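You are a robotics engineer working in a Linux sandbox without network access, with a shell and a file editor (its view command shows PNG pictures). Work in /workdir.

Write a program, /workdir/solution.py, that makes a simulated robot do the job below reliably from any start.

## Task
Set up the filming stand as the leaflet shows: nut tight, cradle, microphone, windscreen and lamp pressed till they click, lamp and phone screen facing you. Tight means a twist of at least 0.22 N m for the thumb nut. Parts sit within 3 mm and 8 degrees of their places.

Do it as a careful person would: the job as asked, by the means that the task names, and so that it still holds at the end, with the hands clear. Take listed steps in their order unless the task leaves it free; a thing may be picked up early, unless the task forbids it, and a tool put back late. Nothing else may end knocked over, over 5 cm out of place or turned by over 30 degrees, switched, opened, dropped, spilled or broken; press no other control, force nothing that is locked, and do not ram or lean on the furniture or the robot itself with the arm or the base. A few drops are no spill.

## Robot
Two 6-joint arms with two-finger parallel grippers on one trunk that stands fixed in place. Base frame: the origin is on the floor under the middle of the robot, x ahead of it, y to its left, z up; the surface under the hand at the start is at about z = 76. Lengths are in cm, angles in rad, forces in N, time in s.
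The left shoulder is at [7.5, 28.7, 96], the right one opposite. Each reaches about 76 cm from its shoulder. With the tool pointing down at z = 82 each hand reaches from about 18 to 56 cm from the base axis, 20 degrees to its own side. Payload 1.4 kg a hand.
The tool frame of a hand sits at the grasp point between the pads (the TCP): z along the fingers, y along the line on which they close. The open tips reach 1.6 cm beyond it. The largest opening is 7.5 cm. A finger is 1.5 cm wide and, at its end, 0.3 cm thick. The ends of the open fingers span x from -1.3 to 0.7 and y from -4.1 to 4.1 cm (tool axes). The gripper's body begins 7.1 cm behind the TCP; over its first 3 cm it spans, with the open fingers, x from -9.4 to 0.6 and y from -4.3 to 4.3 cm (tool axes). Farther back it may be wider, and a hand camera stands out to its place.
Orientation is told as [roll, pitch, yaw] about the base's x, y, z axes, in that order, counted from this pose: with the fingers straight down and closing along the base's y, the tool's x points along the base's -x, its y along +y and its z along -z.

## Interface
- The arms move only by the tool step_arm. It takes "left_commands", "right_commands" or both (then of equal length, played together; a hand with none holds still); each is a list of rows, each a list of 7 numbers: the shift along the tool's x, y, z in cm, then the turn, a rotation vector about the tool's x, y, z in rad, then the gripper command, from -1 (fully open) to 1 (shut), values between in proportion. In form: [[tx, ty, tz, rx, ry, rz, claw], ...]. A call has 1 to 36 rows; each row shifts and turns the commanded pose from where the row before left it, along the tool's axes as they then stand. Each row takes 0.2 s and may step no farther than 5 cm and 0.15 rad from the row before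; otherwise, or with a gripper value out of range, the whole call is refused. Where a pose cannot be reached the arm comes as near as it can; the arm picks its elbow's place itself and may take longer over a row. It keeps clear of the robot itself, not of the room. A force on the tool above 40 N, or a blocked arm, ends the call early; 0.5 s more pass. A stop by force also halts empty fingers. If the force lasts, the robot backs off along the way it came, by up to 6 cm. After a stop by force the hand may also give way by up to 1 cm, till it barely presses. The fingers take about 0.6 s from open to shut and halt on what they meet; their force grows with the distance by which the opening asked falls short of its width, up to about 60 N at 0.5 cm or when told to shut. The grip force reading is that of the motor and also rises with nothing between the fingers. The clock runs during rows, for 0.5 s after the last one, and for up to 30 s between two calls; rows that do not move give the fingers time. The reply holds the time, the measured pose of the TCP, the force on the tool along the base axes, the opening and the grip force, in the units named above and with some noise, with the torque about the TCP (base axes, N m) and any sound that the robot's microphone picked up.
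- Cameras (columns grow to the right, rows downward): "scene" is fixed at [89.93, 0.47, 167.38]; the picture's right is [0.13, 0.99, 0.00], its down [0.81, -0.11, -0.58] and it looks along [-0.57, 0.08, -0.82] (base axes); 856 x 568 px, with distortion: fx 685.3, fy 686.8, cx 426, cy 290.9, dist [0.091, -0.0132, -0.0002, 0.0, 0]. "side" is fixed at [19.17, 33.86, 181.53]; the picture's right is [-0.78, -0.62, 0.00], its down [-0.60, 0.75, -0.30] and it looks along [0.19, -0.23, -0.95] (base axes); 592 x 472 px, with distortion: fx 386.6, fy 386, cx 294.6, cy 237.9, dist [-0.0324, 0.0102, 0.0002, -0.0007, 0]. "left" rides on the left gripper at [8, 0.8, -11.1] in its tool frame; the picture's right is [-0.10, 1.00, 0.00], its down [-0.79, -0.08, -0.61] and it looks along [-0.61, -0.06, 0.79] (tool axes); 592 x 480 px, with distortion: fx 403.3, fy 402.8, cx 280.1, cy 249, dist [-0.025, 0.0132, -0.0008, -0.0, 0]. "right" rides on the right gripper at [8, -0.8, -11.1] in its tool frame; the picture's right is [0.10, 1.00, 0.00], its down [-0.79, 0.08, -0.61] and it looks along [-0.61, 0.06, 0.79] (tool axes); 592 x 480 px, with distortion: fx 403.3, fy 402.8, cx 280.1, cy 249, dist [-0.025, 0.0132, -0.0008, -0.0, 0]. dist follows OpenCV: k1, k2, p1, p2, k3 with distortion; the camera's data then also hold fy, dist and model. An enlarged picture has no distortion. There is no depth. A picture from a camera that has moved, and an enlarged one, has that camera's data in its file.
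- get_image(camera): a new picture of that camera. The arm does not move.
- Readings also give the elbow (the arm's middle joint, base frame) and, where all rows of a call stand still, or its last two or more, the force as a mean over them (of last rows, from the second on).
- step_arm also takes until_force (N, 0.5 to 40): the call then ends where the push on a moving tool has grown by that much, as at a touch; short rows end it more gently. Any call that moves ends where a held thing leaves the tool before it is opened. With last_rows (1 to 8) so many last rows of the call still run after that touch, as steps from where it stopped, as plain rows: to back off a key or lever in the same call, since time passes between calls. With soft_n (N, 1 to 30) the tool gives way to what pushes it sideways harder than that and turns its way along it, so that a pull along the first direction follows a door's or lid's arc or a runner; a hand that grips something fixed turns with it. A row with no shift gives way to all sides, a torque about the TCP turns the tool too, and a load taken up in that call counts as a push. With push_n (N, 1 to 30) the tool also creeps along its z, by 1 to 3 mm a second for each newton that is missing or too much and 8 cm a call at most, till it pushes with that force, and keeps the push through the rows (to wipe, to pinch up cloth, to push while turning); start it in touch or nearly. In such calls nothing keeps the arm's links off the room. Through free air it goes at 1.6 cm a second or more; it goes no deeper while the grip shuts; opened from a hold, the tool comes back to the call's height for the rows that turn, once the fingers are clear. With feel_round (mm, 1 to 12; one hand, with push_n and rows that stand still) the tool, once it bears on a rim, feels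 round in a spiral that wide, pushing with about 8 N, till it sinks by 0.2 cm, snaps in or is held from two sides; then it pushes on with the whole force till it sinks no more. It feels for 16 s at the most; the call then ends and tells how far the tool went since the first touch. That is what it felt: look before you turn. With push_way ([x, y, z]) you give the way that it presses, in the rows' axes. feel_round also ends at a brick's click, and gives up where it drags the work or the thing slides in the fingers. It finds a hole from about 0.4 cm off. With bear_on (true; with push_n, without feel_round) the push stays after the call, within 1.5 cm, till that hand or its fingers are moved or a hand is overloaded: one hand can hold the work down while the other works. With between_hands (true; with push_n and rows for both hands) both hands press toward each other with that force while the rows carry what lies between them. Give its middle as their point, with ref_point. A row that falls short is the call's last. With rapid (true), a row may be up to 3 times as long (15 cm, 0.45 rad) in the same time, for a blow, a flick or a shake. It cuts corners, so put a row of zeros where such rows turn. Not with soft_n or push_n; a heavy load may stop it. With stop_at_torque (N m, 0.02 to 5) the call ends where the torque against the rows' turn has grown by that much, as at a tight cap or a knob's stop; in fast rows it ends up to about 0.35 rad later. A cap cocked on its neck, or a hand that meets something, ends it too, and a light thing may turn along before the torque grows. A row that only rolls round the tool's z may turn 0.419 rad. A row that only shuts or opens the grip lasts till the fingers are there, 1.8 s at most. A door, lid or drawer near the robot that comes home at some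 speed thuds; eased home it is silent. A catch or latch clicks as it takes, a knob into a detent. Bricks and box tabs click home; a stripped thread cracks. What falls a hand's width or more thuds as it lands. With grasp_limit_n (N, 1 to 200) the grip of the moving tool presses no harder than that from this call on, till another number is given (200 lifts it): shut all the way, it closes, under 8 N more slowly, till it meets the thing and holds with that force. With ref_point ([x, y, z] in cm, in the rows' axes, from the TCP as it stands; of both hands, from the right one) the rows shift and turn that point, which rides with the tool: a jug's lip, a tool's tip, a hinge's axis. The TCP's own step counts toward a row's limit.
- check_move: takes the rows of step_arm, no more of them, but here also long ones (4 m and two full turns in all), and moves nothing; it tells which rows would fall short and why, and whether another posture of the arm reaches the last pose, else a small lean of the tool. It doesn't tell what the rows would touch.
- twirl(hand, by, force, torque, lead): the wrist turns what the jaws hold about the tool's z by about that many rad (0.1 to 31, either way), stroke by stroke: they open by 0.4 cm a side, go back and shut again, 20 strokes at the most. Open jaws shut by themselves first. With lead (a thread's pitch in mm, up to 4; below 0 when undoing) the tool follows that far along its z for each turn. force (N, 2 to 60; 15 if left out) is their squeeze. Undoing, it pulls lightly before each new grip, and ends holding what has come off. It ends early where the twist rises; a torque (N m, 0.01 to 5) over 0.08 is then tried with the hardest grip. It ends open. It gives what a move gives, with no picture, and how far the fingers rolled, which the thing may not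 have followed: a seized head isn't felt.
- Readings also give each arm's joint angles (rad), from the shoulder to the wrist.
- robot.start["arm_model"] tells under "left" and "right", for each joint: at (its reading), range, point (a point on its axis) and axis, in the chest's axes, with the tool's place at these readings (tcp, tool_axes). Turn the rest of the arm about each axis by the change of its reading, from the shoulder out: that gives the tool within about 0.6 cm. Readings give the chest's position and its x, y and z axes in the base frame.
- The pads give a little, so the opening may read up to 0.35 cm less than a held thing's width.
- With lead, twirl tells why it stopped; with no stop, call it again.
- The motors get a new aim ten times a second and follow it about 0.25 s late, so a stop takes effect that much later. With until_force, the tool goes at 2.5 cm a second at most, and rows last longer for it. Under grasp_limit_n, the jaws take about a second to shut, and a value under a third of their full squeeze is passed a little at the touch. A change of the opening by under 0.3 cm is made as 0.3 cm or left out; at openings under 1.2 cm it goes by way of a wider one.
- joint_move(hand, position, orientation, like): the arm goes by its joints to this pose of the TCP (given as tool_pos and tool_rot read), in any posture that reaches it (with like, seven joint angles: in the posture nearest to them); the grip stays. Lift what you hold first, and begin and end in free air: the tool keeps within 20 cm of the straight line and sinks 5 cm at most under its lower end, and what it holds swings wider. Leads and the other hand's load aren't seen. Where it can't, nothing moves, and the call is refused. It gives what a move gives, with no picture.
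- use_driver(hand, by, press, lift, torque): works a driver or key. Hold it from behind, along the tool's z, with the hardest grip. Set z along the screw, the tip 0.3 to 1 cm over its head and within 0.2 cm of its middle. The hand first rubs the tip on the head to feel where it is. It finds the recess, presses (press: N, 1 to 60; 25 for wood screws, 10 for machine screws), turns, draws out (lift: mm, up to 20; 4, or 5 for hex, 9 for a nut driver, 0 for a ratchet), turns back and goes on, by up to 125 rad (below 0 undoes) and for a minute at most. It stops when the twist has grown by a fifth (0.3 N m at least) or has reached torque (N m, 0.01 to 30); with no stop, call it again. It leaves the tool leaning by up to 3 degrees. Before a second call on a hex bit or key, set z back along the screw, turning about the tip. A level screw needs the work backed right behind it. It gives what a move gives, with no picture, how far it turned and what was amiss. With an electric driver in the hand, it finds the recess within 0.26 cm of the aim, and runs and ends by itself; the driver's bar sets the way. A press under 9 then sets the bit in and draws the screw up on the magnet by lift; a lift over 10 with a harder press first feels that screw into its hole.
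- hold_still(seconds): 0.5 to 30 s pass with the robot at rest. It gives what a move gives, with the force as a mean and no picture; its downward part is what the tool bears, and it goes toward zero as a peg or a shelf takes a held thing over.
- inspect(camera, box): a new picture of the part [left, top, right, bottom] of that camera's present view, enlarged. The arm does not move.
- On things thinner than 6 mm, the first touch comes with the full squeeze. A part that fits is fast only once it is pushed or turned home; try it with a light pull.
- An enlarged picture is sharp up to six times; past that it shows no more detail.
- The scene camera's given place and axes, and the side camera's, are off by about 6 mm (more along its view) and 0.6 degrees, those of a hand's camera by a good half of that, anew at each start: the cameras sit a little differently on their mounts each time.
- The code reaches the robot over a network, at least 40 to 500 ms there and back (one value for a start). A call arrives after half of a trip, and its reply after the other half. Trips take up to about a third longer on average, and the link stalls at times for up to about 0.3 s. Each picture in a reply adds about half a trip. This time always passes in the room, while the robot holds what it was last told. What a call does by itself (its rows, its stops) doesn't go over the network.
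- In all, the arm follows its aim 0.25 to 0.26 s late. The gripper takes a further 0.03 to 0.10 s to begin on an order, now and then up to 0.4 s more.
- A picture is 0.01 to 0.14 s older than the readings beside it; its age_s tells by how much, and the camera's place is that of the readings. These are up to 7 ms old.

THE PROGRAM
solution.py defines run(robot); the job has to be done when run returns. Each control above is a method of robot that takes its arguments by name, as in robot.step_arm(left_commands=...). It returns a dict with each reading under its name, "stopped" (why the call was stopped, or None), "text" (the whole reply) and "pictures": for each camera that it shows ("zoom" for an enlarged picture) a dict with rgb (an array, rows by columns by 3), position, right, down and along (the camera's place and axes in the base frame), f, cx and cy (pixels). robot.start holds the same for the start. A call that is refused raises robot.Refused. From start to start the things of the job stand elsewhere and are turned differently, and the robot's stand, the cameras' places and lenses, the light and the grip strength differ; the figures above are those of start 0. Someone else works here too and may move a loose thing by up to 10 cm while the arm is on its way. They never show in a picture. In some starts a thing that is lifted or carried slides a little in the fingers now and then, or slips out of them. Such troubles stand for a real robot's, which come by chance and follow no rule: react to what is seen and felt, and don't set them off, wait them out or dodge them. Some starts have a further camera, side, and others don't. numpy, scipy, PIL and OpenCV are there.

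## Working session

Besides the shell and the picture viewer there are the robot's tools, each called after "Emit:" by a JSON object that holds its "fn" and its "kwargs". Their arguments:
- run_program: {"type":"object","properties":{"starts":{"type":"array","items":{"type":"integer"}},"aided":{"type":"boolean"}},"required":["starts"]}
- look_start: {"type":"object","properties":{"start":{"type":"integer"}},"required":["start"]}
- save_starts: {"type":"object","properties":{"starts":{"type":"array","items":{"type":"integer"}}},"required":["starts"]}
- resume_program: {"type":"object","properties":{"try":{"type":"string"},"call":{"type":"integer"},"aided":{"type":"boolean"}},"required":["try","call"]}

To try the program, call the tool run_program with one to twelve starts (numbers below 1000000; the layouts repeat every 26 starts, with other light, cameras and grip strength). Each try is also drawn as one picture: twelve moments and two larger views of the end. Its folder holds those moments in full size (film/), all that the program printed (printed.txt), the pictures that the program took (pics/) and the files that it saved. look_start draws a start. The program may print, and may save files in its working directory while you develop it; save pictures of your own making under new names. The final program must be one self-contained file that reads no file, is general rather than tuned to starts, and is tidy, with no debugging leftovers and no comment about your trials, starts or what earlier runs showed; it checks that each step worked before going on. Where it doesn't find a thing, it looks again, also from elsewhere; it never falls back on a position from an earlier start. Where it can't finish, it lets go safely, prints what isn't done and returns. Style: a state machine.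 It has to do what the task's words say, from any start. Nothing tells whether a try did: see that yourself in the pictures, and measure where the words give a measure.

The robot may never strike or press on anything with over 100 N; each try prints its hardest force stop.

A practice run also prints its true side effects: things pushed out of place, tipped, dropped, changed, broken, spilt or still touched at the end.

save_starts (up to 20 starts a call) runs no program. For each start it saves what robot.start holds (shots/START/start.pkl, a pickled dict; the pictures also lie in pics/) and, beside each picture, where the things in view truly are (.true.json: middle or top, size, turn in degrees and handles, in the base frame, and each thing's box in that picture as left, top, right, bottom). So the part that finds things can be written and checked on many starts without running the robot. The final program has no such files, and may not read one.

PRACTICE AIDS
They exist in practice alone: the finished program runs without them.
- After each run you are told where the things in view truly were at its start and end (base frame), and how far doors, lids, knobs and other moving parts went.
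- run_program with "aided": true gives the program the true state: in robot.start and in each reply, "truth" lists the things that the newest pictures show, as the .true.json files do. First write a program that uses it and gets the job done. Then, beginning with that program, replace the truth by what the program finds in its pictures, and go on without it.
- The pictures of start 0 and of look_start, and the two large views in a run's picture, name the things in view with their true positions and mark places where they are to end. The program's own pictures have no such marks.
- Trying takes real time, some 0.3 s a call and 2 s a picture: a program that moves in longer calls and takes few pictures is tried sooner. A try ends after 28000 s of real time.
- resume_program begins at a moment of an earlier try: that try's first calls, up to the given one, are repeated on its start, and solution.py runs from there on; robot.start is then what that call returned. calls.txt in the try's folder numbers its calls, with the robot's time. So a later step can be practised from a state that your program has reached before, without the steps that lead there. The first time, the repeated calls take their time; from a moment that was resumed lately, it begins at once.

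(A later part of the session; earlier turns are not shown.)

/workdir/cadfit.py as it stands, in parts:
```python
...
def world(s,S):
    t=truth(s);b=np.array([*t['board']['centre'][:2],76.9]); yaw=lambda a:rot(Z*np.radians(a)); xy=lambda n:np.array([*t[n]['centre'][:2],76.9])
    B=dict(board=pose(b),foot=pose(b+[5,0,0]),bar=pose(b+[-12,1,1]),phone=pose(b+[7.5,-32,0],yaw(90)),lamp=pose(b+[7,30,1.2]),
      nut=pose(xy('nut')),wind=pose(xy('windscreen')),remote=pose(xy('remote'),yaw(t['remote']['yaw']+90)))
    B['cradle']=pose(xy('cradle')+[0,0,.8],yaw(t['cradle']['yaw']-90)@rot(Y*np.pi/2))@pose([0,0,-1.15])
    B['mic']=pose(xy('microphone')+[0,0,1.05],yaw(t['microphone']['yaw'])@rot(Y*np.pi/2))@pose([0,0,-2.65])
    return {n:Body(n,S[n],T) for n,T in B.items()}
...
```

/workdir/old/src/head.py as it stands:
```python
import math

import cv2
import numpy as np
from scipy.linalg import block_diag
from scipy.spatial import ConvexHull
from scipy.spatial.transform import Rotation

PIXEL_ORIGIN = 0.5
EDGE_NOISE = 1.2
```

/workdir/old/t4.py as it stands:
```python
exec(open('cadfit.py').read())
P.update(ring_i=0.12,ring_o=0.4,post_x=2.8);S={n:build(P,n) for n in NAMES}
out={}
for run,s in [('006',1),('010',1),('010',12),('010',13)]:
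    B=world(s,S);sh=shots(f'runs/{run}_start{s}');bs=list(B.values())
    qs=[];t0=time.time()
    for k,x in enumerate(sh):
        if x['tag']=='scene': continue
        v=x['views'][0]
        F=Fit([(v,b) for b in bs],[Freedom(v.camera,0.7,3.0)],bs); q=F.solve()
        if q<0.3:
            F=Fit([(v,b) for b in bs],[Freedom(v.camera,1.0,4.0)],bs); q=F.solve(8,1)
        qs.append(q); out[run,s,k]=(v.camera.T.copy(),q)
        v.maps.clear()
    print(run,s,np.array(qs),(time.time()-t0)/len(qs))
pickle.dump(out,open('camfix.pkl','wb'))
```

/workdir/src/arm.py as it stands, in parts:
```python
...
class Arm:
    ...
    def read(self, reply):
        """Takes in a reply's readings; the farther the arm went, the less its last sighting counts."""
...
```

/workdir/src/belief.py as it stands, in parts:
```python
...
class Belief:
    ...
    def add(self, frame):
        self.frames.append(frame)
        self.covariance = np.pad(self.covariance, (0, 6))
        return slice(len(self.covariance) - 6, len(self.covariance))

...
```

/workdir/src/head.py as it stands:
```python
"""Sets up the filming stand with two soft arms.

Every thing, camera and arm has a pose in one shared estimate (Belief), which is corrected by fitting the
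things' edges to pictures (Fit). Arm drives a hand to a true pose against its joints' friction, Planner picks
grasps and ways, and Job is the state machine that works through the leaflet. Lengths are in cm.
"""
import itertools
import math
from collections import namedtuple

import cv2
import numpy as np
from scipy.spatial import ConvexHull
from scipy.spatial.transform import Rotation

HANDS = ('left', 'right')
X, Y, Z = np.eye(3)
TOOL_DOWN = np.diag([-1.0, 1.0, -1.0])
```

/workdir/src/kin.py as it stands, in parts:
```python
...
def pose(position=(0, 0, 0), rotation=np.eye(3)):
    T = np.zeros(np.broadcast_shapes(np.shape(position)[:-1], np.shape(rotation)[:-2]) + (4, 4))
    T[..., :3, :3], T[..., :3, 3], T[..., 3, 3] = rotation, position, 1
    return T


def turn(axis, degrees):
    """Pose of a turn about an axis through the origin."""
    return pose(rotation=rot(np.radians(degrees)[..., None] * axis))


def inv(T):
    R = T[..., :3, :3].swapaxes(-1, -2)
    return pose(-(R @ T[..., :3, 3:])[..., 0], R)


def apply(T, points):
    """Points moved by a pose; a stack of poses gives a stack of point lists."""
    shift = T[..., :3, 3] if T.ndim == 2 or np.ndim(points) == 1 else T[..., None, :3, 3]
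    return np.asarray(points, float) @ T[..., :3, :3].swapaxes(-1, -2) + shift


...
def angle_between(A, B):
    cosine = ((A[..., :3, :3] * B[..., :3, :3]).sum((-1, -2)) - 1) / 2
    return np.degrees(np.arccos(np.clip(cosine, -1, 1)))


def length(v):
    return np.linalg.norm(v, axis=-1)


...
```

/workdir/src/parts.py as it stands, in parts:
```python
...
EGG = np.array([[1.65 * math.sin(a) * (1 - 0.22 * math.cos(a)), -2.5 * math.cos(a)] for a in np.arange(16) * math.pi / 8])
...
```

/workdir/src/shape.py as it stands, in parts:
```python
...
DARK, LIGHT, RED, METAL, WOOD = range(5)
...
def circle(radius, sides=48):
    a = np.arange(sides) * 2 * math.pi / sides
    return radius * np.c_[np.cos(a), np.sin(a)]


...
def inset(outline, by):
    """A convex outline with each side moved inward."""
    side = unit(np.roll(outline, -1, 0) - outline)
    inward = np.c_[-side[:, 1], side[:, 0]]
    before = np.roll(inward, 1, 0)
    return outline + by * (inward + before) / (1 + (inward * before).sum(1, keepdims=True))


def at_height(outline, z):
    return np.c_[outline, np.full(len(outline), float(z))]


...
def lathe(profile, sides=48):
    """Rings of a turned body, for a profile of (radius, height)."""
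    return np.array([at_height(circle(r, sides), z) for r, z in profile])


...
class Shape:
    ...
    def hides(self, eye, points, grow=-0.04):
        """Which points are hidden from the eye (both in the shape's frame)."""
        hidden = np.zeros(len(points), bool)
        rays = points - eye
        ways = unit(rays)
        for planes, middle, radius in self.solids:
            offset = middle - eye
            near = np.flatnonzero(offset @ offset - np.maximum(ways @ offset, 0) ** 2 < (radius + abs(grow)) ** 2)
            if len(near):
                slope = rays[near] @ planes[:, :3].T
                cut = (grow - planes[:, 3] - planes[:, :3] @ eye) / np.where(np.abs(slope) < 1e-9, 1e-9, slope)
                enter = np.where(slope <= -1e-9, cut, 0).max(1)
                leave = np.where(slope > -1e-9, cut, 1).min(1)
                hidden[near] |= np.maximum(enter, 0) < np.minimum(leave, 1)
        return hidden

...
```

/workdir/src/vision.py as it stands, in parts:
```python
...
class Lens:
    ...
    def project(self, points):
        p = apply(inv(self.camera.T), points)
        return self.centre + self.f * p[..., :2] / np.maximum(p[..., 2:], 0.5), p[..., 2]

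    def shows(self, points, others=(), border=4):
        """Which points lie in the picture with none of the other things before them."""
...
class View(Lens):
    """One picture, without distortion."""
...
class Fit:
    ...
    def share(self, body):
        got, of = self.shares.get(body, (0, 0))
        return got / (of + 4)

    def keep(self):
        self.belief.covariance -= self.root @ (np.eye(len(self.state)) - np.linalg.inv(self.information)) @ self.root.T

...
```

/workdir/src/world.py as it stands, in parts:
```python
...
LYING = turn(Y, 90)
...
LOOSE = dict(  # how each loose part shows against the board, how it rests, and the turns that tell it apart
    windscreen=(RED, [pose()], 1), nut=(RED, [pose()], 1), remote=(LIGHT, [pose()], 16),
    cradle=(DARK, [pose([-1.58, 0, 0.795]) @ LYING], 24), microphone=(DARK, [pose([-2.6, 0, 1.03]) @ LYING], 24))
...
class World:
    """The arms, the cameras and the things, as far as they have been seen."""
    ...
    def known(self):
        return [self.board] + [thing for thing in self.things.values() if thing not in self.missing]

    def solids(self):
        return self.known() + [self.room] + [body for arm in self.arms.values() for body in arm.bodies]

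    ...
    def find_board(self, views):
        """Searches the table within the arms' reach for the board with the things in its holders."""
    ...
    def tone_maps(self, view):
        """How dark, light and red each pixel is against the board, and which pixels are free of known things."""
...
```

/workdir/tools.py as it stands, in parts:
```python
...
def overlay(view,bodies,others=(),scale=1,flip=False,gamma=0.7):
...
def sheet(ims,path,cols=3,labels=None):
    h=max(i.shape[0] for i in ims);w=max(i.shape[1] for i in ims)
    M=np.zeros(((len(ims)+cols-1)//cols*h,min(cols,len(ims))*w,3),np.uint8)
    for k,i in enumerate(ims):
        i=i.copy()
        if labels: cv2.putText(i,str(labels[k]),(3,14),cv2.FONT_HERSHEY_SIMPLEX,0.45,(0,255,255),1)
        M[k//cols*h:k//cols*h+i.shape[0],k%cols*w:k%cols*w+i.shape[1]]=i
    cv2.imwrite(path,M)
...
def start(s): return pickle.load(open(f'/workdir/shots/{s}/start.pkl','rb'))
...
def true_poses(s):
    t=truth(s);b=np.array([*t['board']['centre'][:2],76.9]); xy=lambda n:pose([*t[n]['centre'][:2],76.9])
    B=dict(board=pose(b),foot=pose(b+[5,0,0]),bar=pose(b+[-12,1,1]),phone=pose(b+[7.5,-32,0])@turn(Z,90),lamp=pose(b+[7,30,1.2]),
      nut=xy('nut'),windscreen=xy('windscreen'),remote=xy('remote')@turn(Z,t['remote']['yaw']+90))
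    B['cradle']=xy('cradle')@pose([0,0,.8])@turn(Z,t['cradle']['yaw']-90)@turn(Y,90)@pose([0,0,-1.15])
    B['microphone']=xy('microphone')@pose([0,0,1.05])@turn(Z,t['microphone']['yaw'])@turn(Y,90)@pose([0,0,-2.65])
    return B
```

```bash
cd /workdir; cat src/arm.py src/world.py; cat tools.py t4.py exp.py
```

```text
# ---------------------------------------------------------------- moving the arms

class Setback(Exception):
    """A step went wrong in a way that another try may mend."""


class Arm:
    """One arm. Its joints are springs with friction, so each aim is led by the lag that its joint will show."""
    STIFFNESS = np.array([8000, 8000, 8000, 1000, 1000, 1000])  # N cm / rad

    def __init__(self, robot, belief, side):
        start = robot.start
        self.robot, self.belief, self.side, self.sign = robot, belief, side, 1 if side == 'left' else -1
        self.chain = Chain(start['arm_model'][side], np.array(start['chest position']))
        self.aim = self.read_pose(start)
        mount = inv(self.aim) @ camera_pose(start['pictures'][side])
        self.base = Frame(belief, 'base').loosen(0.1, 0.05, pose(self.chain.points[0]))
        self.flange = Flange(belief, self.base, self.chain, [0.7, 0.7, 0.7, 1.8, 1.8, 2.5])
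        self.hand = Frame(belief, 'palm', self.flange, shape=palm_shape(mount), blur=0.3)
        self.camera = Frame(belief, side, self.hand, mount).loosen(0.25, 0.2)
        self.fingers = [Frame(belief, 'finger', self.hand, shape=finger_shape(s), blur=0.03) for s in (1, -1)]
        self.links = [Frame(belief, 'link', self.base, shape=shape, blur=0.5) for shape in link_shapes(self.chain)]
        self.bodies = [self.hand, *self.fingers, *self.links]
        self.lens = Lens(start['pictures'][side], self.camera)
        self.lag = np.radians([[0, 0.28], [0.12, 0.58], [-0.35, 0.55], [0.15, 0.45], [0.05, 0.33], [0, 0.38]])  # sag, friction
        self.lag_doubt = np.tile(np.diag(np.radians([0.3, 0.15]) ** 2), (6, 1, 1))
        self.claw, self.held, self.clicks = -1.0, None, 0
        self.read(start)

    @property
    def q(self):
        return self.flange.reading

    def read_pose(self, reply):
        return pose(reply[self.side + '_tool_pos'], Rotation.from_euler('xyz', reply[self.side + '_tool_rot']).as_matrix() @ TOOL_DOWN)

    def read(self, reply):
        """Takes in a reply's readings; the farther the arm went, the less its last sighting counts."""
        q = self.chain.inverse(self.read_pose(reply))
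        moved = length(q - self.q)
        self.flange.reading, self.width = q, reply[self.side + '_grip_width']
        keep = math.exp(-moved / 0.6 - 0.03 * (moved > 0.001))
        self.hand.value = between(np.eye(4), self.hand.value, keep)
        self.hand.fade(keep)
        self.hand.loosen(0.1 * math.sqrt(1 - keep ** 2), 0.3 * math.sqrt(1 - keep ** 2))
        self.lag_doubt += np.diag([0.004, 0.001]) ** 2 * moved + np.diag([0.0003, 0.0001]) ** 2
        for finger, s in zip(self.fingers, (1, -1)):
            finger.value = pose(Y * s * self.width / 2)
        for link, T in zip(self.links, self.chain.links(q + self.flange.value)[1:]):
            link.value = T
        self.belief.refresh()

    def joints_for(self, T):
        """The readings at which the hand truly has this pose."""
        return self.chain.inverse(inv(self.base.T) @ T @ inv(self.hand.value)) - self.flange.value

    def pose_at(self, q):
        return self.base.T @ self.chain.forward(q + self.flange.value) @ self.hand.value

    def send(self, aims, **options):
        """Plays these commanded poses."""
        for first in range(0, len(aims), 36):
            chunk = aims[first:first + 36]
            steps = inv(np.array([self.aim, *chunk[:-1]])) @ chunk
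            rows = np.c_[steps[:, :3, 3], rotvec(steps[:, :3, :3]), np.full(len(steps), self.claw)]
            reply = self.robot.step_arm(**{self.side + '_commands': rows.tolist()}, **options)
            self.read(reply)
            self.aim = chunk[-1]
            self.clicks += 'click' in reply['text']
            if reply['stopped']:
                self.aim = self.read_pose(reply)
                raise Setback(f"the {self.side} arm was stopped: {reply['stopped']}")

    def follow(self, path, load=None):
        """Follows a path of readings; load is how far the joints are to be wound up against a contact."""
        sag, friction = self.lag.T
        before, anchor, last = self.q, self.q, self.chain.inverse(self.aim)
        lead, commands = np.clip(last - self.q - sag, -friction - 0.004, friction + 0.004), []
        for target, wound in zip(path, np.broadcast_to(0 if load is None else load, np.shape(path))):
            way = np.sign(target - anchor) * (np.abs(target - anchor) > 0.0006)
            least = np.where(np.abs(target - before) < 0.006, np.maximum(friction, way * lead), friction)
            lead, anchor = np.where(way, way * least, lead), np.where(way, target, anchor)
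            command = target + sag + lead + wound
            command = np.clip(command, self.chain.limits[:, 0] + 0.01, self.chain.limits[:, 1] - 0.01)
            A, B = self.chain.forward(np.array([last, command]))
            pieces = 1 + int(max(length(A[:3, 3] - B[:3, 3]) / 4.5, angle_between(A, B) / 7.8))
            commands.extend(np.linspace(last, command, pieces + 1)[1:])
            last = command
        self.send(self.chain.forward(np.array(commands + [last])))
        if load is None:
            for j in np.flatnonzero((np.abs(anchor - before) > 0.008) & (lead * (anchor - before) > 0)):
                row = np.array([1, np.sign(lead[j])])
                gain = self.lag_doubt[j] @ row / (row @ self.lag_doubt[j] @ row + 0.002 ** 2)
                self.lag[j] += gain * np.clip(last[j] - self.q[j] - row @ self.lag[j], -0.02, 0.02)
                self.lag_doubt[j] -= np.outer(gain, row @ self.lag_doubt[j])
            self.lag[:, 1] = np.clip(self.lag[:, 1], 0.002, 0.025)

    def line(self, T, pace=1.0):
        """The readings on a straight way of the hand, with at most this many cm to a row."""
        rows = 1 + int(max(length(T[:3, 3] - self.hand.position), angle_between(T, self.hand.T) / 4) / pace)
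        return self.joints_for(between(self.hand.T, T, np.arange(1, rows + 1) / rows))

    def settle(self, T, point=None, within=(0.06, 0.06, 0.15), degrees=1.0, tries=6):
        """Nudges the hand to a pose, till a point that rides with it (by default the TCP) is this near its place.

        A joint never stops just where it should, so each nudge uses only those joints that are worth that scatter."""
        local = np.zeros(3) if point is None else apply(inv(self.hand.T), point)
        scale = 1 / np.r_[np.broadcast_to(within, 3), np.radians([degrees] * 3)]
        for left in range(tries, -1, -1):
            here = apply(self.hand.T, local)
            error = scale * np.r_[apply(T, local) - here, rotvec(T[:3, :3] @ self.hand.T[:3, :3].T)]
            if length(error) < 1 or not left:
                return length(error) < 1
            if length(error / scale * [1, 1, 1, 10, 10, 10]) > 0.6:
                self.follow(self.line(T, 0.7))
                continue
            effects = scale[:, None] * (adjoint(pose(-here)) @ self.flange.twists())
            choices = []
            for joints in itertools.product((0, 1), repeat=6):
                A = effects * joints
                step = np.linalg.solve(A.T @ A + 2000 * np.eye(6), A.T @ error)
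                choices.append((length(error - A @ step) ** 2 + 2000 * step @ step + (A * A).sum() * 0.0015 ** 2, step))
            self.follow([self.q + min(choices[1:], key=lambda choice: choice[0])[1]])

    def grip(self, width, force=None):
        self.claw = float(np.clip(1 - 2 * width / OPEN, -1, 1))
        self.send(np.array([self.aim] * 2), **({'grasp_limit_n': force} if force else {}))


# ---------------------------------------------------------------- the scene

TABLE, BOARD = 76.0, 0.9  # height of the top, and thickness of the board on it
LYING = turn(Y, 90)
SHAPES = dict(foot=foot_shape, remote=remote_shape, bar=bar_shape, nut=nut_shape, cradle=cradle_shape,
              microphone=microphone_shape, windscreen=windscreen_shape, phone=phone_shape, lamp=lamp_shape)
HOLDERS = dict(foot=pose([5, 0, 0]), bar=pose([-12, 1, 1]), phone=pose([7.5, -32, 0]) @ turn(Z, 90), lamp=pose([7, 30, 1.2]))
LOOSE = dict(  # how each loose part shows against the board, how it rests, and the turns that tell it apart
    windscreen=(RED, [pose()], 1), nut=(RED, [pose()], 1), remote=(LIGHT, [pose()], 16),
    cradle=(DARK, [pose([-1.58, 0, 0.795]) @ LYING], 24), microphone=(DARK, [pose([-2.6, 0, 1.03]) @ LYING], 24))


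def room_shape():
    """The table and the leaflet, in the board's frame."""
    leaflet = np.array([at_height(rectangle(depth, 46) + [x, 0], z) for x, depth, z in ((30, 19.5, -0.9), (33, 1.0, 28))])
    return Shape(4.0).solid(box((-17, 60), (-100, 100), (-5, -BOARD))).solid(leaflet)


class World:
    """The arms, the cameras and the things, as far as they have been seen."""

    def __init__(self, robot):
        self.robot, self.belief = robot, Belief()
        self.arms = {side: Arm(robot, self.belief, side) for side in HANDS}
        self.lenses = {side: arm.lens for side, arm in self.arms.items()}
        self.fixed = [name for name in ('scene', 'side') if name in robot.start['pictures']]
        for name in self.fixed:
            picture = robot.start['pictures'][name]
            camera = Frame(self.belief, name, None, camera_pose(picture))
            self.lenses[name] = Lens(picture, camera.loosen([0.6, 0.6, 1.2], 0.6, camera.T))
        self.board = Frame(self.belief, 'board', None, pose([45, 5, TABLE + BOARD]), board_shape())
        self.room = Frame(self.belief, 'room', self.board, shape=room_shape())
        self.things = {name: Frame(self.belief, name, self.board, HOLDERS.get(name, pose()), make())
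                       for name, make in SHAPES.items()}
        self.missing = {self.things[name] for name in LOOSE}

    def known(self):
        return [self.board] + [thing for thing in self.things.values() if thing not in self.missing]

    def solids(self):
        return self.known() + [self.room] + [body for arm in self.arms.values() for body in arm.bodies]

    def take(self, name, point=None, radius=0.0):
        """A new view, enlarged round a point if one is given."""
        lens = self.lenses[name]
        if point is not None:
            middle, depth = lens.project(point)
            half = lens.size * max(1 / 12, radius * lens.f / max(depth, 1) / lens.size[1])
            if half[1] < 0.42 * lens.size[1]:
                middle = np.clip(middle, half, lens.size - half)
                reply = self.robot.inspect(camera=name, box=[int(v) for v in np.r_[middle - half, middle + half]])
                return View(reply['pictures']['zoom'], lens.camera)
        return View(self.robot.get_image(camera=name)['pictures'][name], lens.camera)

    def fit(self, views, bodies=None, count=3):
        """Fits things (by default all known ones, and the fingers before a hand's camera) to the views."""
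        fingers = [f for arm in self.arms.values() for f in arm.fingers if any(v.camera is arm.camera for v in views)]
        return Fit(self.belief, views, self.known() + fingers if bodies is None else bodies, self.solids()).solve(count)

    def find_board(self, views):
        """Searches the table within the arms' reach for the board with the things in its holders."""
        doubts, tried = self.belief.covariance.copy(), []
        for x, y in itertools.product((35, 45, 55), (-9, 0, 9, 18)):
            self.board.put(None, pose([x, y, TABLE + BOARD])).loosen([4, 4, 0.3], [0.1, 0.1, 2])
            fit = self.fit(views[:1], self.known(), 1)
            tried.append((fit.quality, self.board.T))
            fit.drop()
        self.belief.covariance = doubts
        self.board.put(None, max(tried, key=lambda t: t[0])[1]).loosen([1.5, 1.5, 0.3], [0.1, 0.1, 1])
        for view in views:
            fit = self.fit([view], self.known())
            if fit.quality > 0.25:
                fit.keep()
            else:
                fit.drop()
                if view is views[0]:
                    return False
        return True

    def tone_maps(self, view):
        """How dark, light and red each pixel is against the board, and which pixels are free of known things."""
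        step = 4
        free = np.zeros(view.size[::-1], np.uint8)
        outline = apply(self.board.T, self.board.shape.cloud)
        uv, depth = view.project(np.vstack([outline, outline * [1, 1, 0] + Z * (TABLE + 4)]))
        cv2.fillConvexPoly(free, cv2.convexHull(np.clip(uv[depth > 1], -9000, 9000).astype(np.int32)), 1)
        grid = apply(self.board.T, np.mgrid[-16:16.1:2, -42:42.1:2, 0:1].reshape(3, -1).T)
        bare = grid[view.shows(grid, self.solids())]
        if len(bare) < 12:
            return None
        for body in self.solids():
            for corners in body.shape.corners[body is self.board or body is self.room:]:
                uv, depth = view.project(apply(body.T, corners))
                if depth.min() > 1:
                    cv2.fillConvexPoly(free, cv2.convexHull(np.clip(uv, -9000, 9000).astype(np.int32)), 0)
        log = np.log(view.rgb + 14) - np.median(np.log(view.colours(view.project(bare)[0][None]) + 14), (0, 1))
        light, red = log.mean(2), log[..., 0] - log[..., 1]
        pale = log[..., 2] - log[..., 1]
        maps = {RED: (red - 0.12) / 0.25, DARK: (-light - 0.15) / 0.35 - np.maximum(red - 0.2, 0) / 0.2,
                LIGHT: np.minimum((light - 0.05) / 0.15, (pale + 0.02) / 0.06)}
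        return {tone: np.where(free, np.clip(m, 0, 1), np.nan) for tone, m in maps.items()}

    def spots(self, thing, views):
        """The likeliest poses of a loose part, by its tone in the views."""
        tone, rests, turns = LOOSE[thing.name]
        maps = [(view, self.tone_maps(view)) for view in views]

        def shade(points):
            found = []
            for view, tones in maps:
                if tones:
                    uv = view.project(points)[0].round().astype(int)
                    inside = ((uv >= 0) & (uv < view.size)).all(-1)
                    found.append(np.where(inside, tones[tone][uv[..., 1] * inside, uv[..., 0] * inside], np.nan))
            found = np.array(found).reshape(-1, *points.shape[:-1])
            return (np.nansum(found, (0, -1)) + 0.0) / (np.isfinite(found).sum((0, -1)) + 0.15 * points.shape[-2])

        grid = self.board.T @ pose(np.mgrid[-18:18.1:0.7, -44:44.1:0.7, 0:1].reshape(3, -1).T)
        grid = grid[np.argsort(-shade(apply(grid, np.mgrid[-0.5:1, -0.5:1, 0.7:1].reshape(3, -1).T)))[:350]]
        poses = np.concatenate([(grid[:, None] @ turn(Z, np.arange(turns) * 360 / turns) @ rest).reshape(-1, 4, 4) for rest in rests])
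        cloud = thing.shape.cloud[np.random.default_rng(0).choice(len(thing.shape.cloud), 40)]
        outward = unit(cloud - thing.shape.cloud.mean(0))
        scores = shade(apply(poses, cloud - 0.3 * outward)) - 0.5 * shade(apply(poses, cloud + 1.6 * outward))
        middles, chosen = apply(poses, thing.shape.cloud.mean(0)), []
        while len(chosen) < 6 and scores.max() > 0.15:
            best = scores.argmax()
            chosen.append((scores[best], poses[best]))
            scores[(length(middles - middles[best]) < 2.5) & (angle_between(poses, poses[best]) < 100)] = 0
        return chosen

    def rest(self, thing, T, shift=0.5, degrees=8.0):
        """Takes a thing to lie on the board about there."""
        self.missing.discard(thing)
        about = pose(apply(T, thing.shape.cloud.mean(0)))
        thing.put(self.board, T).loosen([shift, shift, 0.02], [0.3, 0.3, degrees], about)

    def search(self, thing, views):
        """Looks for a loose part all over the board; gives how well it was found, and where."""
        self.missing.add(thing)
        results = [(0.0, thing.T)]
        for score, T in self.spots(thing, views):
            self.rest(thing, T)
            fit = self.fit(views, [thing], 1)
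            results.append((fit.share(thing) * min(1.0, 0.4 + score), thing.T))
        self.missing.add(thing)
        return max(results, key=lambda result: result[0])

    def find(self, things, views):
        """Finds these parts, the plainest first, so that none is taken for another."""
        self.missing.update(things)
        found = {thing: self.search(thing, views) for thing in things}
        for thing in sorted(things, key=lambda thing: -found[thing][0]):
            score, T = found[thing]
            if any(length(T[:3, 3] - other.position) < 4 for other in things if other not in self.missing):
                score, T = self.search(thing, views)
            if score > 0.25:
                self.rest(thing, T, 0.3, 4.0)
        return found
import pickle,json,glob,os,sys,time
ORDER='head kin shape parts hand belief vision arm world plan job'.split()
for _f in ORDER:
    if os.path.exists(f'/workdir/src/{_f}.py'): exec(compile(open(f'/workdir/src/{_f}.py').read(),f'src/{_f}.py','exec'))
np.set_printoptions(precision=2,suppress=True,linewidth=170)
def overlay(view,bodies,others=(),scale=1,flip=False,gamma=0.7):
    im=cv2.resize((255*(np.clip(view.rgb,0,255)/255)**gamma).astype(np.uint8)[:,:,::-1],None,fx=scale,fy=scale,interpolation=cv2.INTER_CUBIC).copy()
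    for b in bodies:
        o=Outline(view,b,others or bodies,4.0)
        if len(o)<2: continue
        o.place().candidates(4); g,t=o.misfit(1.8)
        for p,tt in zip(o.uv,t):
            u,v=np.round((p+.5)*scale-.5).astype(int); im[v:v+2,u:u+2]=(0,255,0) if tt>.35 else (255,0,255)
    return cv2.rotate(im,cv2.ROTATE_180) if flip else im
def sheet(ims,path,cols=3,labels=None):
    h=max(i.shape[0] for i in ims);w=max(i.shape[1] for i in ims)
    M=np.zeros(((len(ims)+cols-1)//cols*h,min(cols,len(ims))*w,3),np.uint8)
    for k,i in enumerate(ims):
        i=i.copy()
        if labels: cv2.putText(i,str(labels[k]),(3,14),cv2.FONT_HERSHEY_SIMPLEX,0.45,(0,255,255),1)
        M[k//cols*h:k//cols*h+i.shape[0],k%cols*w:k%cols*w+i.shape[1]]=i
    cv2.imwrite(path,M)
def truth(s):
    T={}
    for f in glob.glob(f'/workdir/shots/{s}/pics/*.true.json'):
        for t in json.load(open(f))['things']: T[t['name'].split()[-1]]=t
    return T
def start(s): return pickle.load(open(f'/workdir/shots/{s}/start.pkl','rb'))
def Tread(r,h): return pose(r[h+'_tool_pos'],Rotation.from_euler('xyz',r[h+'_tool_rot']).as_matrix()@TOOL_DOWN)
def true_poses(s):
    t=truth(s);b=np.array([*t['board']['centre'][:2],76.9]); xy=lambda n:pose([*t[n]['centre'][:2],76.9])
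    B=dict(board=pose(b),foot=pose(b+[5,0,0]),bar=pose(b+[-12,1,1]),phone=pose(b+[7.5,-32,0])@turn(Z,90),lamp=pose(b+[7,30,1.2]),
      nut=xy('nut'),windscreen=xy('windscreen'),remote=xy('remote')@turn(Z,t['remote']['yaw']+90))
    B['cradle']=xy('cradle')@pose([0,0,.8])@turn(Z,t['cradle']['yaw']-90)@turn(Y,90)@pose([0,0,-1.15])
    B['microphone']=xy('microphone')@pose([0,0,1.05])@turn(Z,t['microphone']['yaw'])@turn(Y,90)@pose([0,0,-2.65])
    return B
exec(open('tools.py').read())
class Fake: pass
for s in map(int,sys.argv[1:]):
    r=Fake(); r.start=start(s); t0=time.time(); W=World(r); P=true_poses(s)
    views=[View(r.start['pictures'][n],W.lenses[n].camera) for n in W.fixed]
    ok=W.find_board(views); t1=time.time()
    e=inv(P['board'])@W.board.T; line=f"{s} {ok} {e[:3,3]} {np.degrees(rotvec(e[:3,:3]))[2]:.1f} hands"
    hv=[View(r.start['pictures'][n],W.lenses[n].camera) for n in HANDS]
    for v,h in zip(hv,HANDS):
        f=W.fit([v],W.arms[h].fingers); f.keep(); g=W.fit([v]); g.keep(); line+=f" {f.quality:.2f} {g.quality:.2f}"
    t2=time.time(); found=W.find([W.things[n] for n in LOOSE],views+hv); t3=time.time()
    for n in LOOSE:
        th=W.things[n]; A=inv(P['board'])@P[n]; B_=inv(W.board.T)@th.T; c=th.shape.cloud.mean(0)
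        ang=0 if n in('nut','windscreen') else np.degrees(np.arccos(np.clip(A[:3,1 if n=='remote' else 2]@B_[:3,1 if n=='remote' else 2],-1,1)))
        d=length(apply(A,c)-apply(B_,c)); line+=f" |{n[:3]} {found[th][0]:.2f}"+(' MISSING' if th in W.missing else f" BAD {d:.1f} {ang:.0f}" if d>0.5 or ang>8 else '')
    print(line,f"t {t1-t0:.0f} {t2-t1:.0f} {t3-t2:.0f}",flush=True)


def run(robot):
    B=Belief(); arms={h:Arm(robot,B,h) for h in HANDS}; out=open('log.txt','w'); np.set_printoptions(precision=2,suppress=True,linewidth=170)
    def go(a,T):
        q=a.joints_for(T); n=int(max(np.abs(q-a.q).max()/0.06,length(T[:3,3]-a.hand.position)/2.5))+2
        s=(1-np.cos(np.linspace(0,np.pi,int(n*1.3)+1)[1:]))/2
        a.follow(a.q+s[:,None]*(q-a.q))
    def err(a,T): return np.r_[(a.hand.position-T[:3,3])*10,angle_between(T,a.hand.T)]
    for a in arms.values(): go(a,tool_pose([20,36*a.sign,101],10*a.sign,15))
    a=arms['right']
    for T in (tool_pose([36,-12,90],10,15),tool_pose([48,-8,93],30,45),tool_pose([44,-12,97],90,60),tool_pose([50,-14,100],0,90,90),tool_pose([30,-20,90],-50,-10)):
        go(a,T); print('far',err(a,T),np.degrees(a.lag.T).ravel(),file=out)
        for d in ([0,0,0],[.15,0,0],[0,.15,0],[-.2,-.1,0],[0,0,-1.5],[0,0,-.6],[0,0,1],[.1,.1,-.8]):
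            T=pose(d)@T; es=[]
            for k in range(4):
                a.follow(a.line(T,0.5)); es.append(err(a,T))
                if length(es[-1][:3])<0.4: break
            print(d,*[e.round(1) for e in es],file=out)
```

View /workdir/start0/pics/000_scene.png

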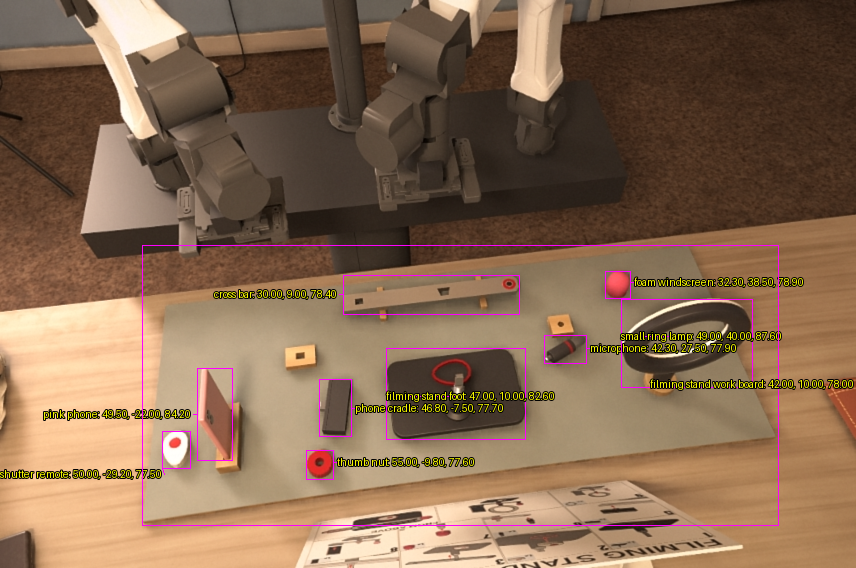

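```bash
cd /workdir; python3 - <<'E'
import re
s=open('src/shape.py').read()
s=s.replace("""                hidden[near] |= np.maximum(enter, 0) < np.minimum(leave, 1)""","""                hidden[near] |= (0 < enter) & (enter < np.minimum(leave, 1))""")
open('src/shape.py','w').write(s)
E
cat > t5.py <<'E'
exec(open('tools.py').read())
class Fake: pass
ims=[];lab=[]
for s in map(int,sys.argv[1:]):
    r=Fake(); r.start=start(s); W=World(r); P=true_poses(s)
    views=[View(r.start['pictures'][n],W.lenses[n].camera) for n in W.fixed]
    ok=W.find_board(views)
    v=views[0]; m=W.tone_maps(v)
    uv=v.project(apply(W.board.T,W.board.shape.cloud))[0]; lo=np.maximum(uv.min(0)-20,0).astype(int); hi=(uv.max(0)+20).astype(int)
    a=overlay(v,W.known(),W.solids())[lo[1]:hi[1],lo[0]:hi[0]]
    b=(np.nan_to_num(np.dstack([m[DARK],m[LIGHT],m[RED]]),nan=0.3)*255).astype(np.uint8)[lo[1]:hi[1],lo[0]:hi[0]]
    k=min(480/a.shape[1],260/a.shape[0])
    ims+=[cv2.resize(x,None,fx=k,fy=k,interpolation=cv2.INTER_AREA) for x in (a,b)]; lab+=[s,s]
sheet(ims,'v/a.png',4,lab)
E
export OMP_NUM_THREADS=1 OPENBLAS_NUM_THREADS=1; python3 t5.py 0 1 2 3 4 5 6 7
```

```text
(no output)
```

View /workdir/v/a.png

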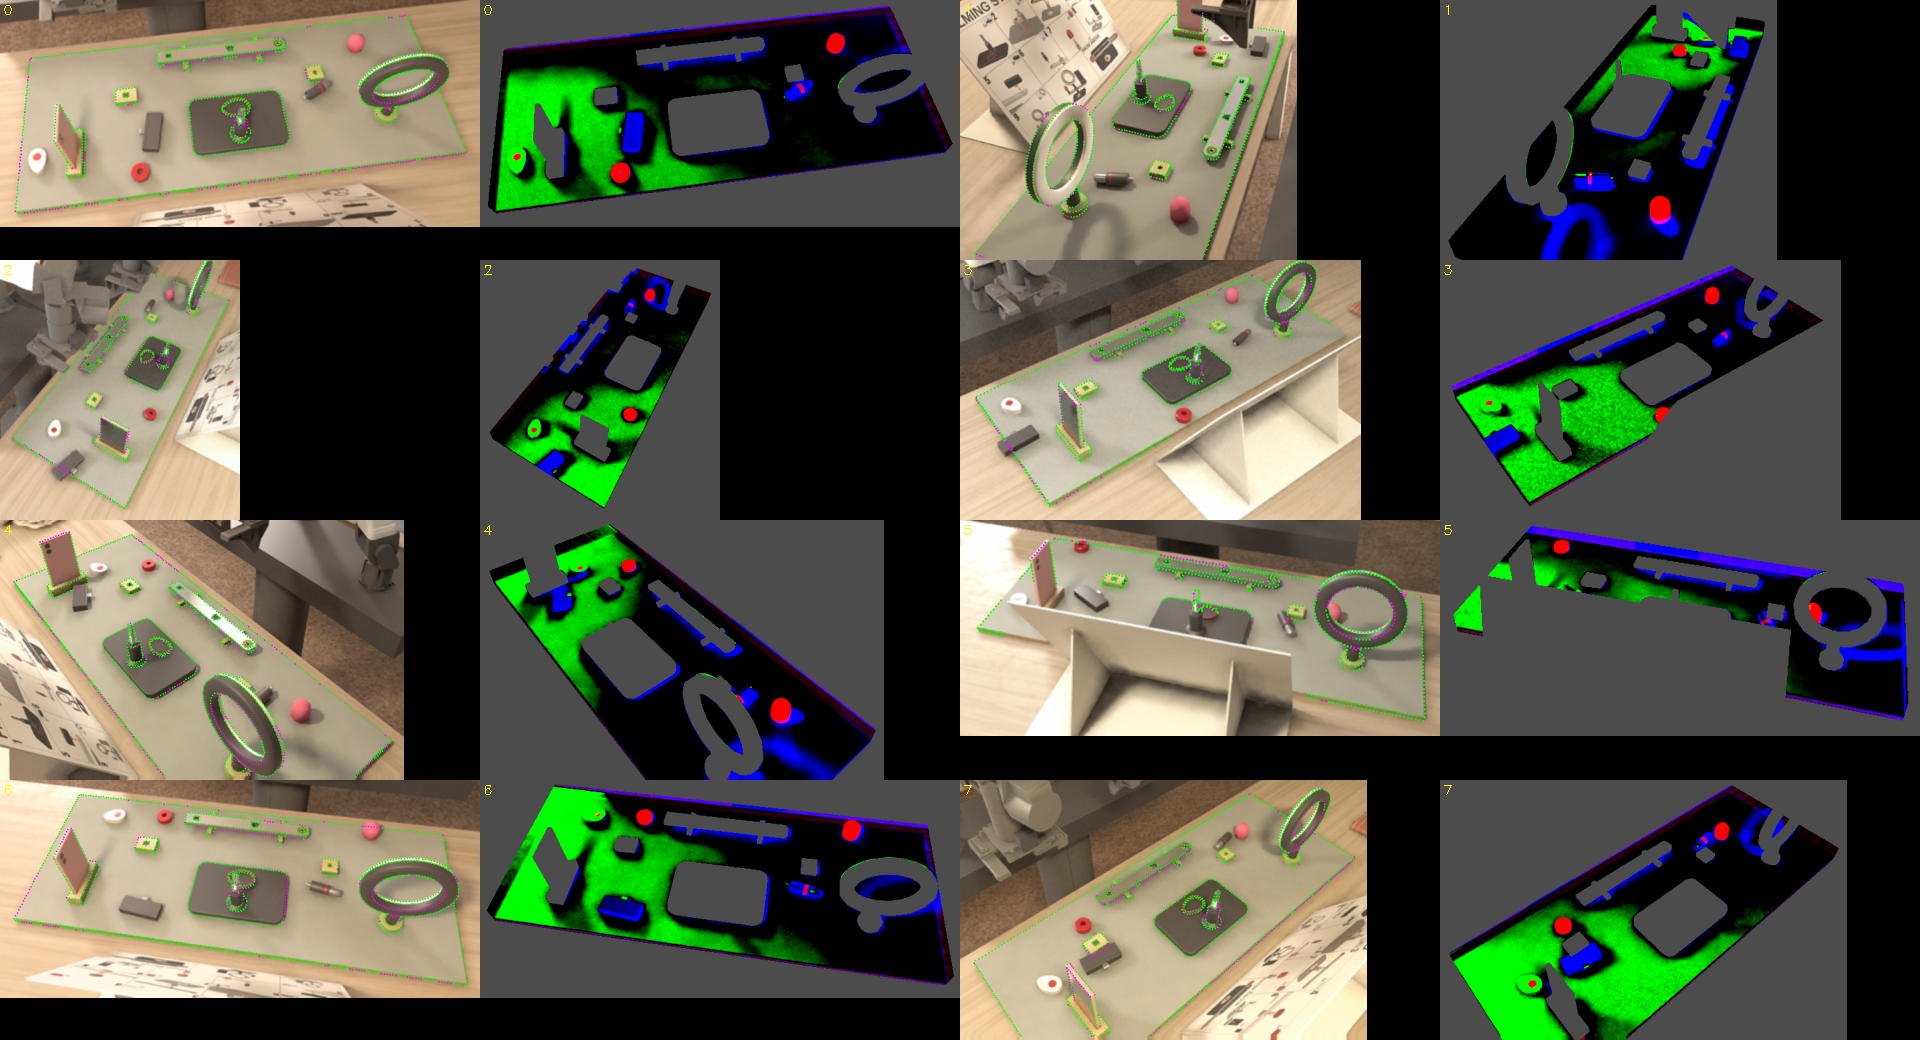

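```bash
cd /workdir; python3 - <<'E'
s=open('src/world.py').read()
a=s.index("    def tone_maps(self, view):"); b=s.index("    def rest(self")
new='''    def shader(self, view):
        """A function that tells how far points (in the board's frame) show a tone against the bare board."""
        cells = np.mgrid[-16:16.1:2, -42:42.1:2, 0:1].reshape(3, -1).T
        bare = view.shows(apply(self.board.T, cells), self.solids())
        if bare.sum() < 12:
            return None
        colours = np.log(view.colours(view.project(apply(self.board.T, cells[bare]))[0][None])[0] + 14)
        backdrop = np.median(colours[cKDTree(cells[bare]).query(cells, min(45, bare.sum()))[1]], 1).reshape(17, 43, 3)
        free, log = np.ones(view.size[::-1], np.uint8), np.log(view.rgb + 14)
        for body in self.solids():
            for corners in body.shape.corners[body is self.board or body is self.room:]:
                uv, depth = view.project(apply(body.T, corners))
                if depth.min() > 1:
                    cv2.fillConvexPoly(free, cv2.convexHull(np.clip(uv, -9000, 9000).astype(np.int32)), 0)

        def shade(points, tone):
            uv = view.project(apply(self.board.T, points))[0].round().astype(int)
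            inside = ((uv >= 0) & (uv < view.size)).all(-1)
            u, v = np.moveaxis(uv * inside[..., None], -1, 0)
            i, j = np.moveaxis(np.clip((points[..., :2] + [17, 43]) // 2, 0, [16, 42]).astype(int), -1, 0)
            r, g, b = np.moveaxis(log[v, u] - backdrop[i, j], -1, 0)
            level = {RED: (r - g - 0.15) / 0.25, DARK: (-g - 0.15) / 0.45 - np.maximum(r - g - 0.2, 0) / 0.2,
                     LIGHT: np.minimum((b - 0.04) / 0.14, (b - r + 0.04) / 0.06)}[tone]
            return np.where(inside & (free[v, u] > 0), np.clip(level, 0, 1), np.nan)
        return shade

    def spots(self, thing, views):
        """The likeliest poses of a loose part, by its tones in the views."""
        rest, turns, marks = LOOSE[thing.name]
        shaders = [shade for shade in map(self.shader, views) if shade]

        def mean(points, tone):
            found = np.array([shade(points, tone) for shade in shaders]).reshape(-1, *points.shape[:-1])
            return np.nansum(found, (0, -1)) / (np.isfinite(found).sum((0, -1)) + 0.15 * points.shape[-2])

        grid = pose(np.mgrid[-18:18.1:0.6, -44:44.1:0.6, 0:1].reshape(3, -1).T)
        tone = marks[0][0]
        blobs = mean(apply(grid, at_height(circle(0.4, 4), 1.1)), tone) - 0.6 * mean(apply(grid, at_height(circle(3.5, 8), 0.3)), tone)
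        poses = (grid[np.argsort(-blobs)[:500], None] @ turn(Z, np.arange(turns) * 360 / turns) @ rest).reshape(-1, 4, 4)
        body = apply(rest, thing.shape.cloud)[:, :2]
        rim = body[np.argmax(body @ circle(1, 16).T, 0)] + circle(1.3, 16)
        scores = np.mean([mean(apply(poses, points), t) for t, points in marks], 0)
        scores -= 0.6 * mean(apply(poses @ inv(rest), at_height(rim, 0.3)), marks[-1][0])
        middles, chosen = apply(poses, thing.shape.cloud.mean(0)), []
        while len(chosen) < 6 and scores.max() > (0.55 * chosen[0][0] if chosen else 0.15):
            best = scores.argmax()
            chosen.append((scores[best], self.board.T @ poses[best]))
            scores[(length(middles - middles[best]) < 2.5) & (angle_between(poses, poses[best]) < 100)] = 0
        return chosen

'''
s=s[:a]+new+s[b:]
a=s.index("LOOSE = dict("); b=s.index("def room_shape")
s=s[:a]+'''LOOSE = dict(  # how each loose part rests, the turns that tell it apart, and points of it that show a tone
    windscreen=(pose(), 1, [(RED, lathe([(1.1, 0.8), (1.1, 2.0), (0.7, 3.2)], 6).reshape(-1, 3))]),
    nut=(pose(), 1, [(RED, at_height(circle(1.2, 12), 1.2))]),
    remote=(pose(), 16, [(RED, at_height(circle(0.3, 4) + [0, 0.71], 1.2)), (LIGHT, at_height(inset(EGG, 0.4), 1.1))]),
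    cradle=(pose([-1.58, 0, 0.795]) @ LYING, 24, [(DARK, np.mgrid[0:1, -3.4:3.5:1.7, 0.5:2.8:1.1].reshape(3, -1).T)]),
    microphone=(pose([-2.0, 0, 1.03]) @ LYING, 24, [(DARK, lathe([(0.5, z) for z in (0.4, 1.1, 1.8, 2.5, 3.7)], 4).reshape(-1, 3))]))


'''+s[b:]
open('src/world.py','w').write(s)
s=open('src/head.py').read()
s=s.replace("import ConvexHull","import ConvexHull, cKDTree")
open('src/head.py','w').write(s)
E
export OMP_NUM_THREADS=1 OPENBLAS_NUM_THREADS=1; (python3 t4.py $(seq 0 12) > v/o1.txt 2>&1 &  python3 t4.py $(seq 13 25) > v/o2.txt 2>&1; wait); cat v/o1.txt v/o2.txt | cut -c1-200
```

```text
0 True [-0.41 -0.13 -0.17] 0.0 hands 0.86 0.72 0.91 0.68 |win 0.58 |nut 0.80 |rem 0.60 BAD 0.1 9 |cra 0.42 BAD 30.8 100 |mic 0.44 BAD 0.3 170 t 3 1 3
1 True [ 0.26 -0.09 -0.02] -0.3 hands 0.89 0.69 0.87 0.64 |win 0.69 |nut 0.77 |rem 0.66 |cra 0.44 BAD 29.5 3 |mic 0.33 BAD 37.6 78 t 3 1 3
2 True [ 0.69 -0.4   0.03] -0.2 hands 0.90 0.71 0.91 0.69 |win 0.48 BAD 0.5 0 |nut 0.82 |rem 0.77 |cra 0.71 BAD 1.1 180 |mic 0.57 t 2 1 4
3 True [0.05 0.56 0.06] -0.2 hands 0.90 0.65 0.86 0.59 |win 0.67 |nut 0.63 |rem 0.70 |cra 0.43 BAD 39.5 177 |mic 0.62 t 3 1 3
4 True [-0.31 -0.01 -0.01] -0.3 hands 0.90 0.73 0.93 0.68 |win 0.73 |nut 0.75 |rem 0.74 |cra 0.48 BAD 23.5 152 |mic 0.61 t 3 1 3
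5 True [-0.54  0.15 -0.11] 0.0 hands 0.87 0.73 0.91 0.69 |win 0.52 |nut 0.72 |rem 0.27 MISSING |cra 0.57 BAD 1.1 180 |mic 0.60 t 3 1 4
6 True [ 0.44  0.19 -0.01] 0.1 hands 0.89 0.65 0.79 0.65 |win 0.65 |nut 0.68 |rem 0.76 |cra 0.42 BAD 27.7 174 |mic 0.61 t 3 1 4
7 True [0.3  0.02 0.15] 0.2 hands 0.86 0.70 0.85 0.67 |win 0.68 |nut 0.85 |rem 0.71 |cra 0.38 BAD 33.8 171 |mic 0.29 BAD 32.5 169 t 3 1 4
8 True [ 0.49  0.44 -0.06] 0.6 hands 0.91 0.67 0.89 0.64 |win 0.57 BAD 0.5 0 |nut 0.77 |rem 0.71 |cra 0.37 BAD 36.3 97 |mic 0.45 t 3 1 3
9 True [ 0.13 -0.11 -0.05] 0.4 hands 0.92 0.72 0.82 0.58 |win 0.68 |nut 0.78 |rem 0.62 |cra 0.42 BAD 42.5 102 |mic 0.37 BAD 40.1 133 t 3 1 5
10 True [0.28 0.94 0.12] 0.1 hands 0.83 0.62 0.82 0.64 |win 0.69 |nut 0.77 |rem 0.56 |cra 0.46 BAD 33.9 167 |mic 0.39 BAD 10.3 83 t 3 1 3
11 True [-0.05 -0.2  -0.06] 0.0 hands 0.81 0.63 0.87 0.67 |win 0.65 |nut 0.73 |rem 0.72 |cra 0.42 BAD 28.8 167 |mic 0.30 BAD 24.6 180 t 3 1 3
12 True [ 0.14 -0.34  0.06] -0.2 hands 0.82 0.69 0.88 0.64 |win 0.72 |nut 0.79 |rem 0.62 |cra 0.68 |mic 0.27 BAD 11.9 78 t 3 1 3
13 True [-0.01 -0.16 -0.08] -0.0 hands 0.83 0.69 0.82 0.66 |win 0.71 |nut 0.86 |rem 0.70 |cra 0.43 BAD 27.2 81 |mic 0.29 BAD 15.8 137 t 3 1 4
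14 True [-0.33  0.7  -0.08] -0.3 hands 0.87 0.72 0.84 0.68 |win 0.77 |nut 0.85 |rem 0.77 |cra 0.43 BAD 31.1 114 |mic 0.45 BAD 1.4 71 t 3 1 3
15 True [ 0.36  0.65 -0.15] 0.1 hands 0.90 0.73 0.87 0.61 |win 0.69 |nut 0.82 |rem 0.69 |cra 0.58 |mic 0.60 t 3 1 3
16 True [ 0.16  0.56 -0.04] 0.0 hands 0.87 0.69 0.91 0.67 |win 0.63 |nut 0.76 |rem 0.70 |cra 0.41 |mic 0.66 BAD 0.1 22 t 3 1 3
17 True [-0.36 -0.22 -0.11] -0.1 hands 0.85 0.69 0.90 0.66 |win 0.72 |nut 0.79 |rem 0.54 |cra 0.34 BAD 14.8 73 |mic 0.54 t 3 1 3
18 True [ 0.1   0.49 -0.04] 0.2 hands 0.88 0.71 0.90 0.67 |win 0.63 |nut 0.77 |rem 0.61 |cra 0.41 BAD 14.7 94 |mic 0.68 t 3 1 4
19 True [-0.35  0.18 -0.04] -0.5 hands 0.90 0.72 0.82 0.64 |win 0.64 |nut 0.76 |rem 0.71 |cra 0.44 BAD 28.9 19 |mic 0.31 BAD 18.3 128 t 3 1 3
20 True [-0.19  0.53 -0.23] -0.2 hands 0.92 0.72 0.87 0.66 |win 0.74 |nut 0.83 |rem 0.81 |cra 0.41 BAD 25.3 63 |mic 0.29 BAD 38.0 74 t 3 1 3
21 True [-0.07  0.28 -0.06] -0.2 hands 0.88 0.72 0.91 0.86 |win 0.71 |nut 0.85 |rem 0.72 |cra 0.70 BAD 1.2 180 |mic 0.35 BAD 2.8 169 t 3 1 3
22 True [-0.17  0.29 -0.02] -0.1 hands 0.90 0.69 0.79 0.65 |win 0.62 |nut 0.81 |rem 0.49 BAD 0.2 20 |cra 0.43 BAD 15.3 74 |mic 0.48 BAD 0.4 9 t 3 1 3
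23 True [ 0.85  0.41 -0.08] -0.6 hands 0.86 0.65 0.85 0.62 |win 0.66 |nut 0.64 |rem 0.69 |cra 0.49 BAD 37.8 4 |mic 0.35 BAD 30.0 154 t 3 1 3
24 True [-0.45  0.19  0.12] 0.1 hands 0.91 0.70 0.86 0.66 |win 0.53 |nut 0.83 |rem 0.73 |cra 0.42 BAD 34.2 119 |mic 0.63 t 3 1 3
25 True [ 0.03  0.74 -0.02] 0.3 hands 0.90 0.69 0.91 0.60 |win 0.63 |nut 0.75 |rem 0.58 BAD 0.2 13 |cra 0.57 |mic 0.67 t 3 1 3
```

```bash
cd /workdir; cat > t5.py <<'E'
exec(open('tools.py').read())
class Fake: pass
for s in map(int,sys.argv[2:]):
    r=Fake(); r.start=start(s); W=World(r); P=true_poses(s)
    views=[View(r.start['pictures'][n],W.lenses[n].camera) for n in W.fixed]
    ok=W.find_board(views)
    hv=[View(r.start['pictures'][n],W.lenses[n].camera) for n in HANDS]
    for v in hv: W.fit([v]).keep()
    th=W.things[sys.argv[1]]; c=th.shape.cloud.mean(0); print(s,'true',apply(inv(P['board'])@P[th.name],c),len(views))
    for sc,T in W.spots(th,views+hv):
        W.rest(th,T); f=W.fit(views+hv,[th],1); print('  ',round(sc,2),apply(inv(W.board.T)@T,c),round(f.share(th),2),f.shares.get(th))
    W.missing.add(th)
E
export OMP_NUM_THREADS=1 OPENBLAS_NUM_THREADS=1; python3 t5.py cradle 0 1 6 20
```

```text
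0 true [  4.78 -17.59   0.8 ] 2
   0.8 [-12.67  -1.4    0.79] 0.4 [ 48.99 118.6 ]
   0.79 [-12.67  -4.4    0.79] 0.41 [ 54.93 130.  ]
   0.76 [-12.66  -9.79   0.79] 0.41 [ 57.07 135.6 ]
   0.76 [-12.65   4.61   0.79] 0.33 [29.42 85.6 ]
   0.76 [-12.65   8.82   0.79] 0.41 [38.46 88.8 ]
   0.74 [-13.24   1.64   0.79] 0.38 [ 44.71 115.  ]
1 true [-11.51 -31.39   0.8 ] 2
   0.93 [-13.28  -2.02   0.79] 0.36 [ 40.51 108.2 ]
   0.93 [-13.27  -6.84   0.78] 0.38 [ 47.35 119.8 ]
   0.92 [-13.28   1.56   0.78] 0.3 [30.39 96.8 ]
   0.88 [-14.34  -0.25   0.78] 0.31 [22.93 70.2 ]
   0.88 [-13.3    9.33   0.78] 0.36 [ 38.91 103.6 ]
   0.88 [-14.34  -9.89   0.78] 0.38 [ 42.49 107.6 ]
6 true [ 10.91 -18.49   0.8 ] 2
   0.78 [-12.66  -0.79   0.79] 0.38 [ 48.58 123.8 ]
   0.78 [-12.65  -4.37   0.79] 0.43 [ 59.08 134.4 ]
   0.77 [-12.65 -10.37   0.79] 0.36 [ 53.41 143.2 ]
   0.75 [-13.69 -10.36   0.8 ] 0.33 [32.82 96.6 ]
   0.73 [-12.64  -7.37   0.8 ] 0.37 [ 52.75 139.8 ]
   0.71 [-12.62   2.84   0.8 ] 0.37 [38.15 99.6 ]
20 true [  3.04 -20.18   0.8 ] 2
   0.86 [-13.27  -4.39   0.8 ] 0.29 [29.96 97.8 ]
   0.82 [-14.31  -4.38   0.8 ] 0.37 [26.85 69.2 ]
   0.8 [-13.23  -9.75   0.79] 0.37 [ 52.22 136.4 ]
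   0.78 [-14.27  -7.94   0.79] 0.39 [34.69 84.8 ]
   0.75 [-14.25  -0.72   0.79] 0.38 [24.13 58.8 ]
   0.75 [-14.25 -10.9    0.79] 0.31 [32.02 98.6 ]
```

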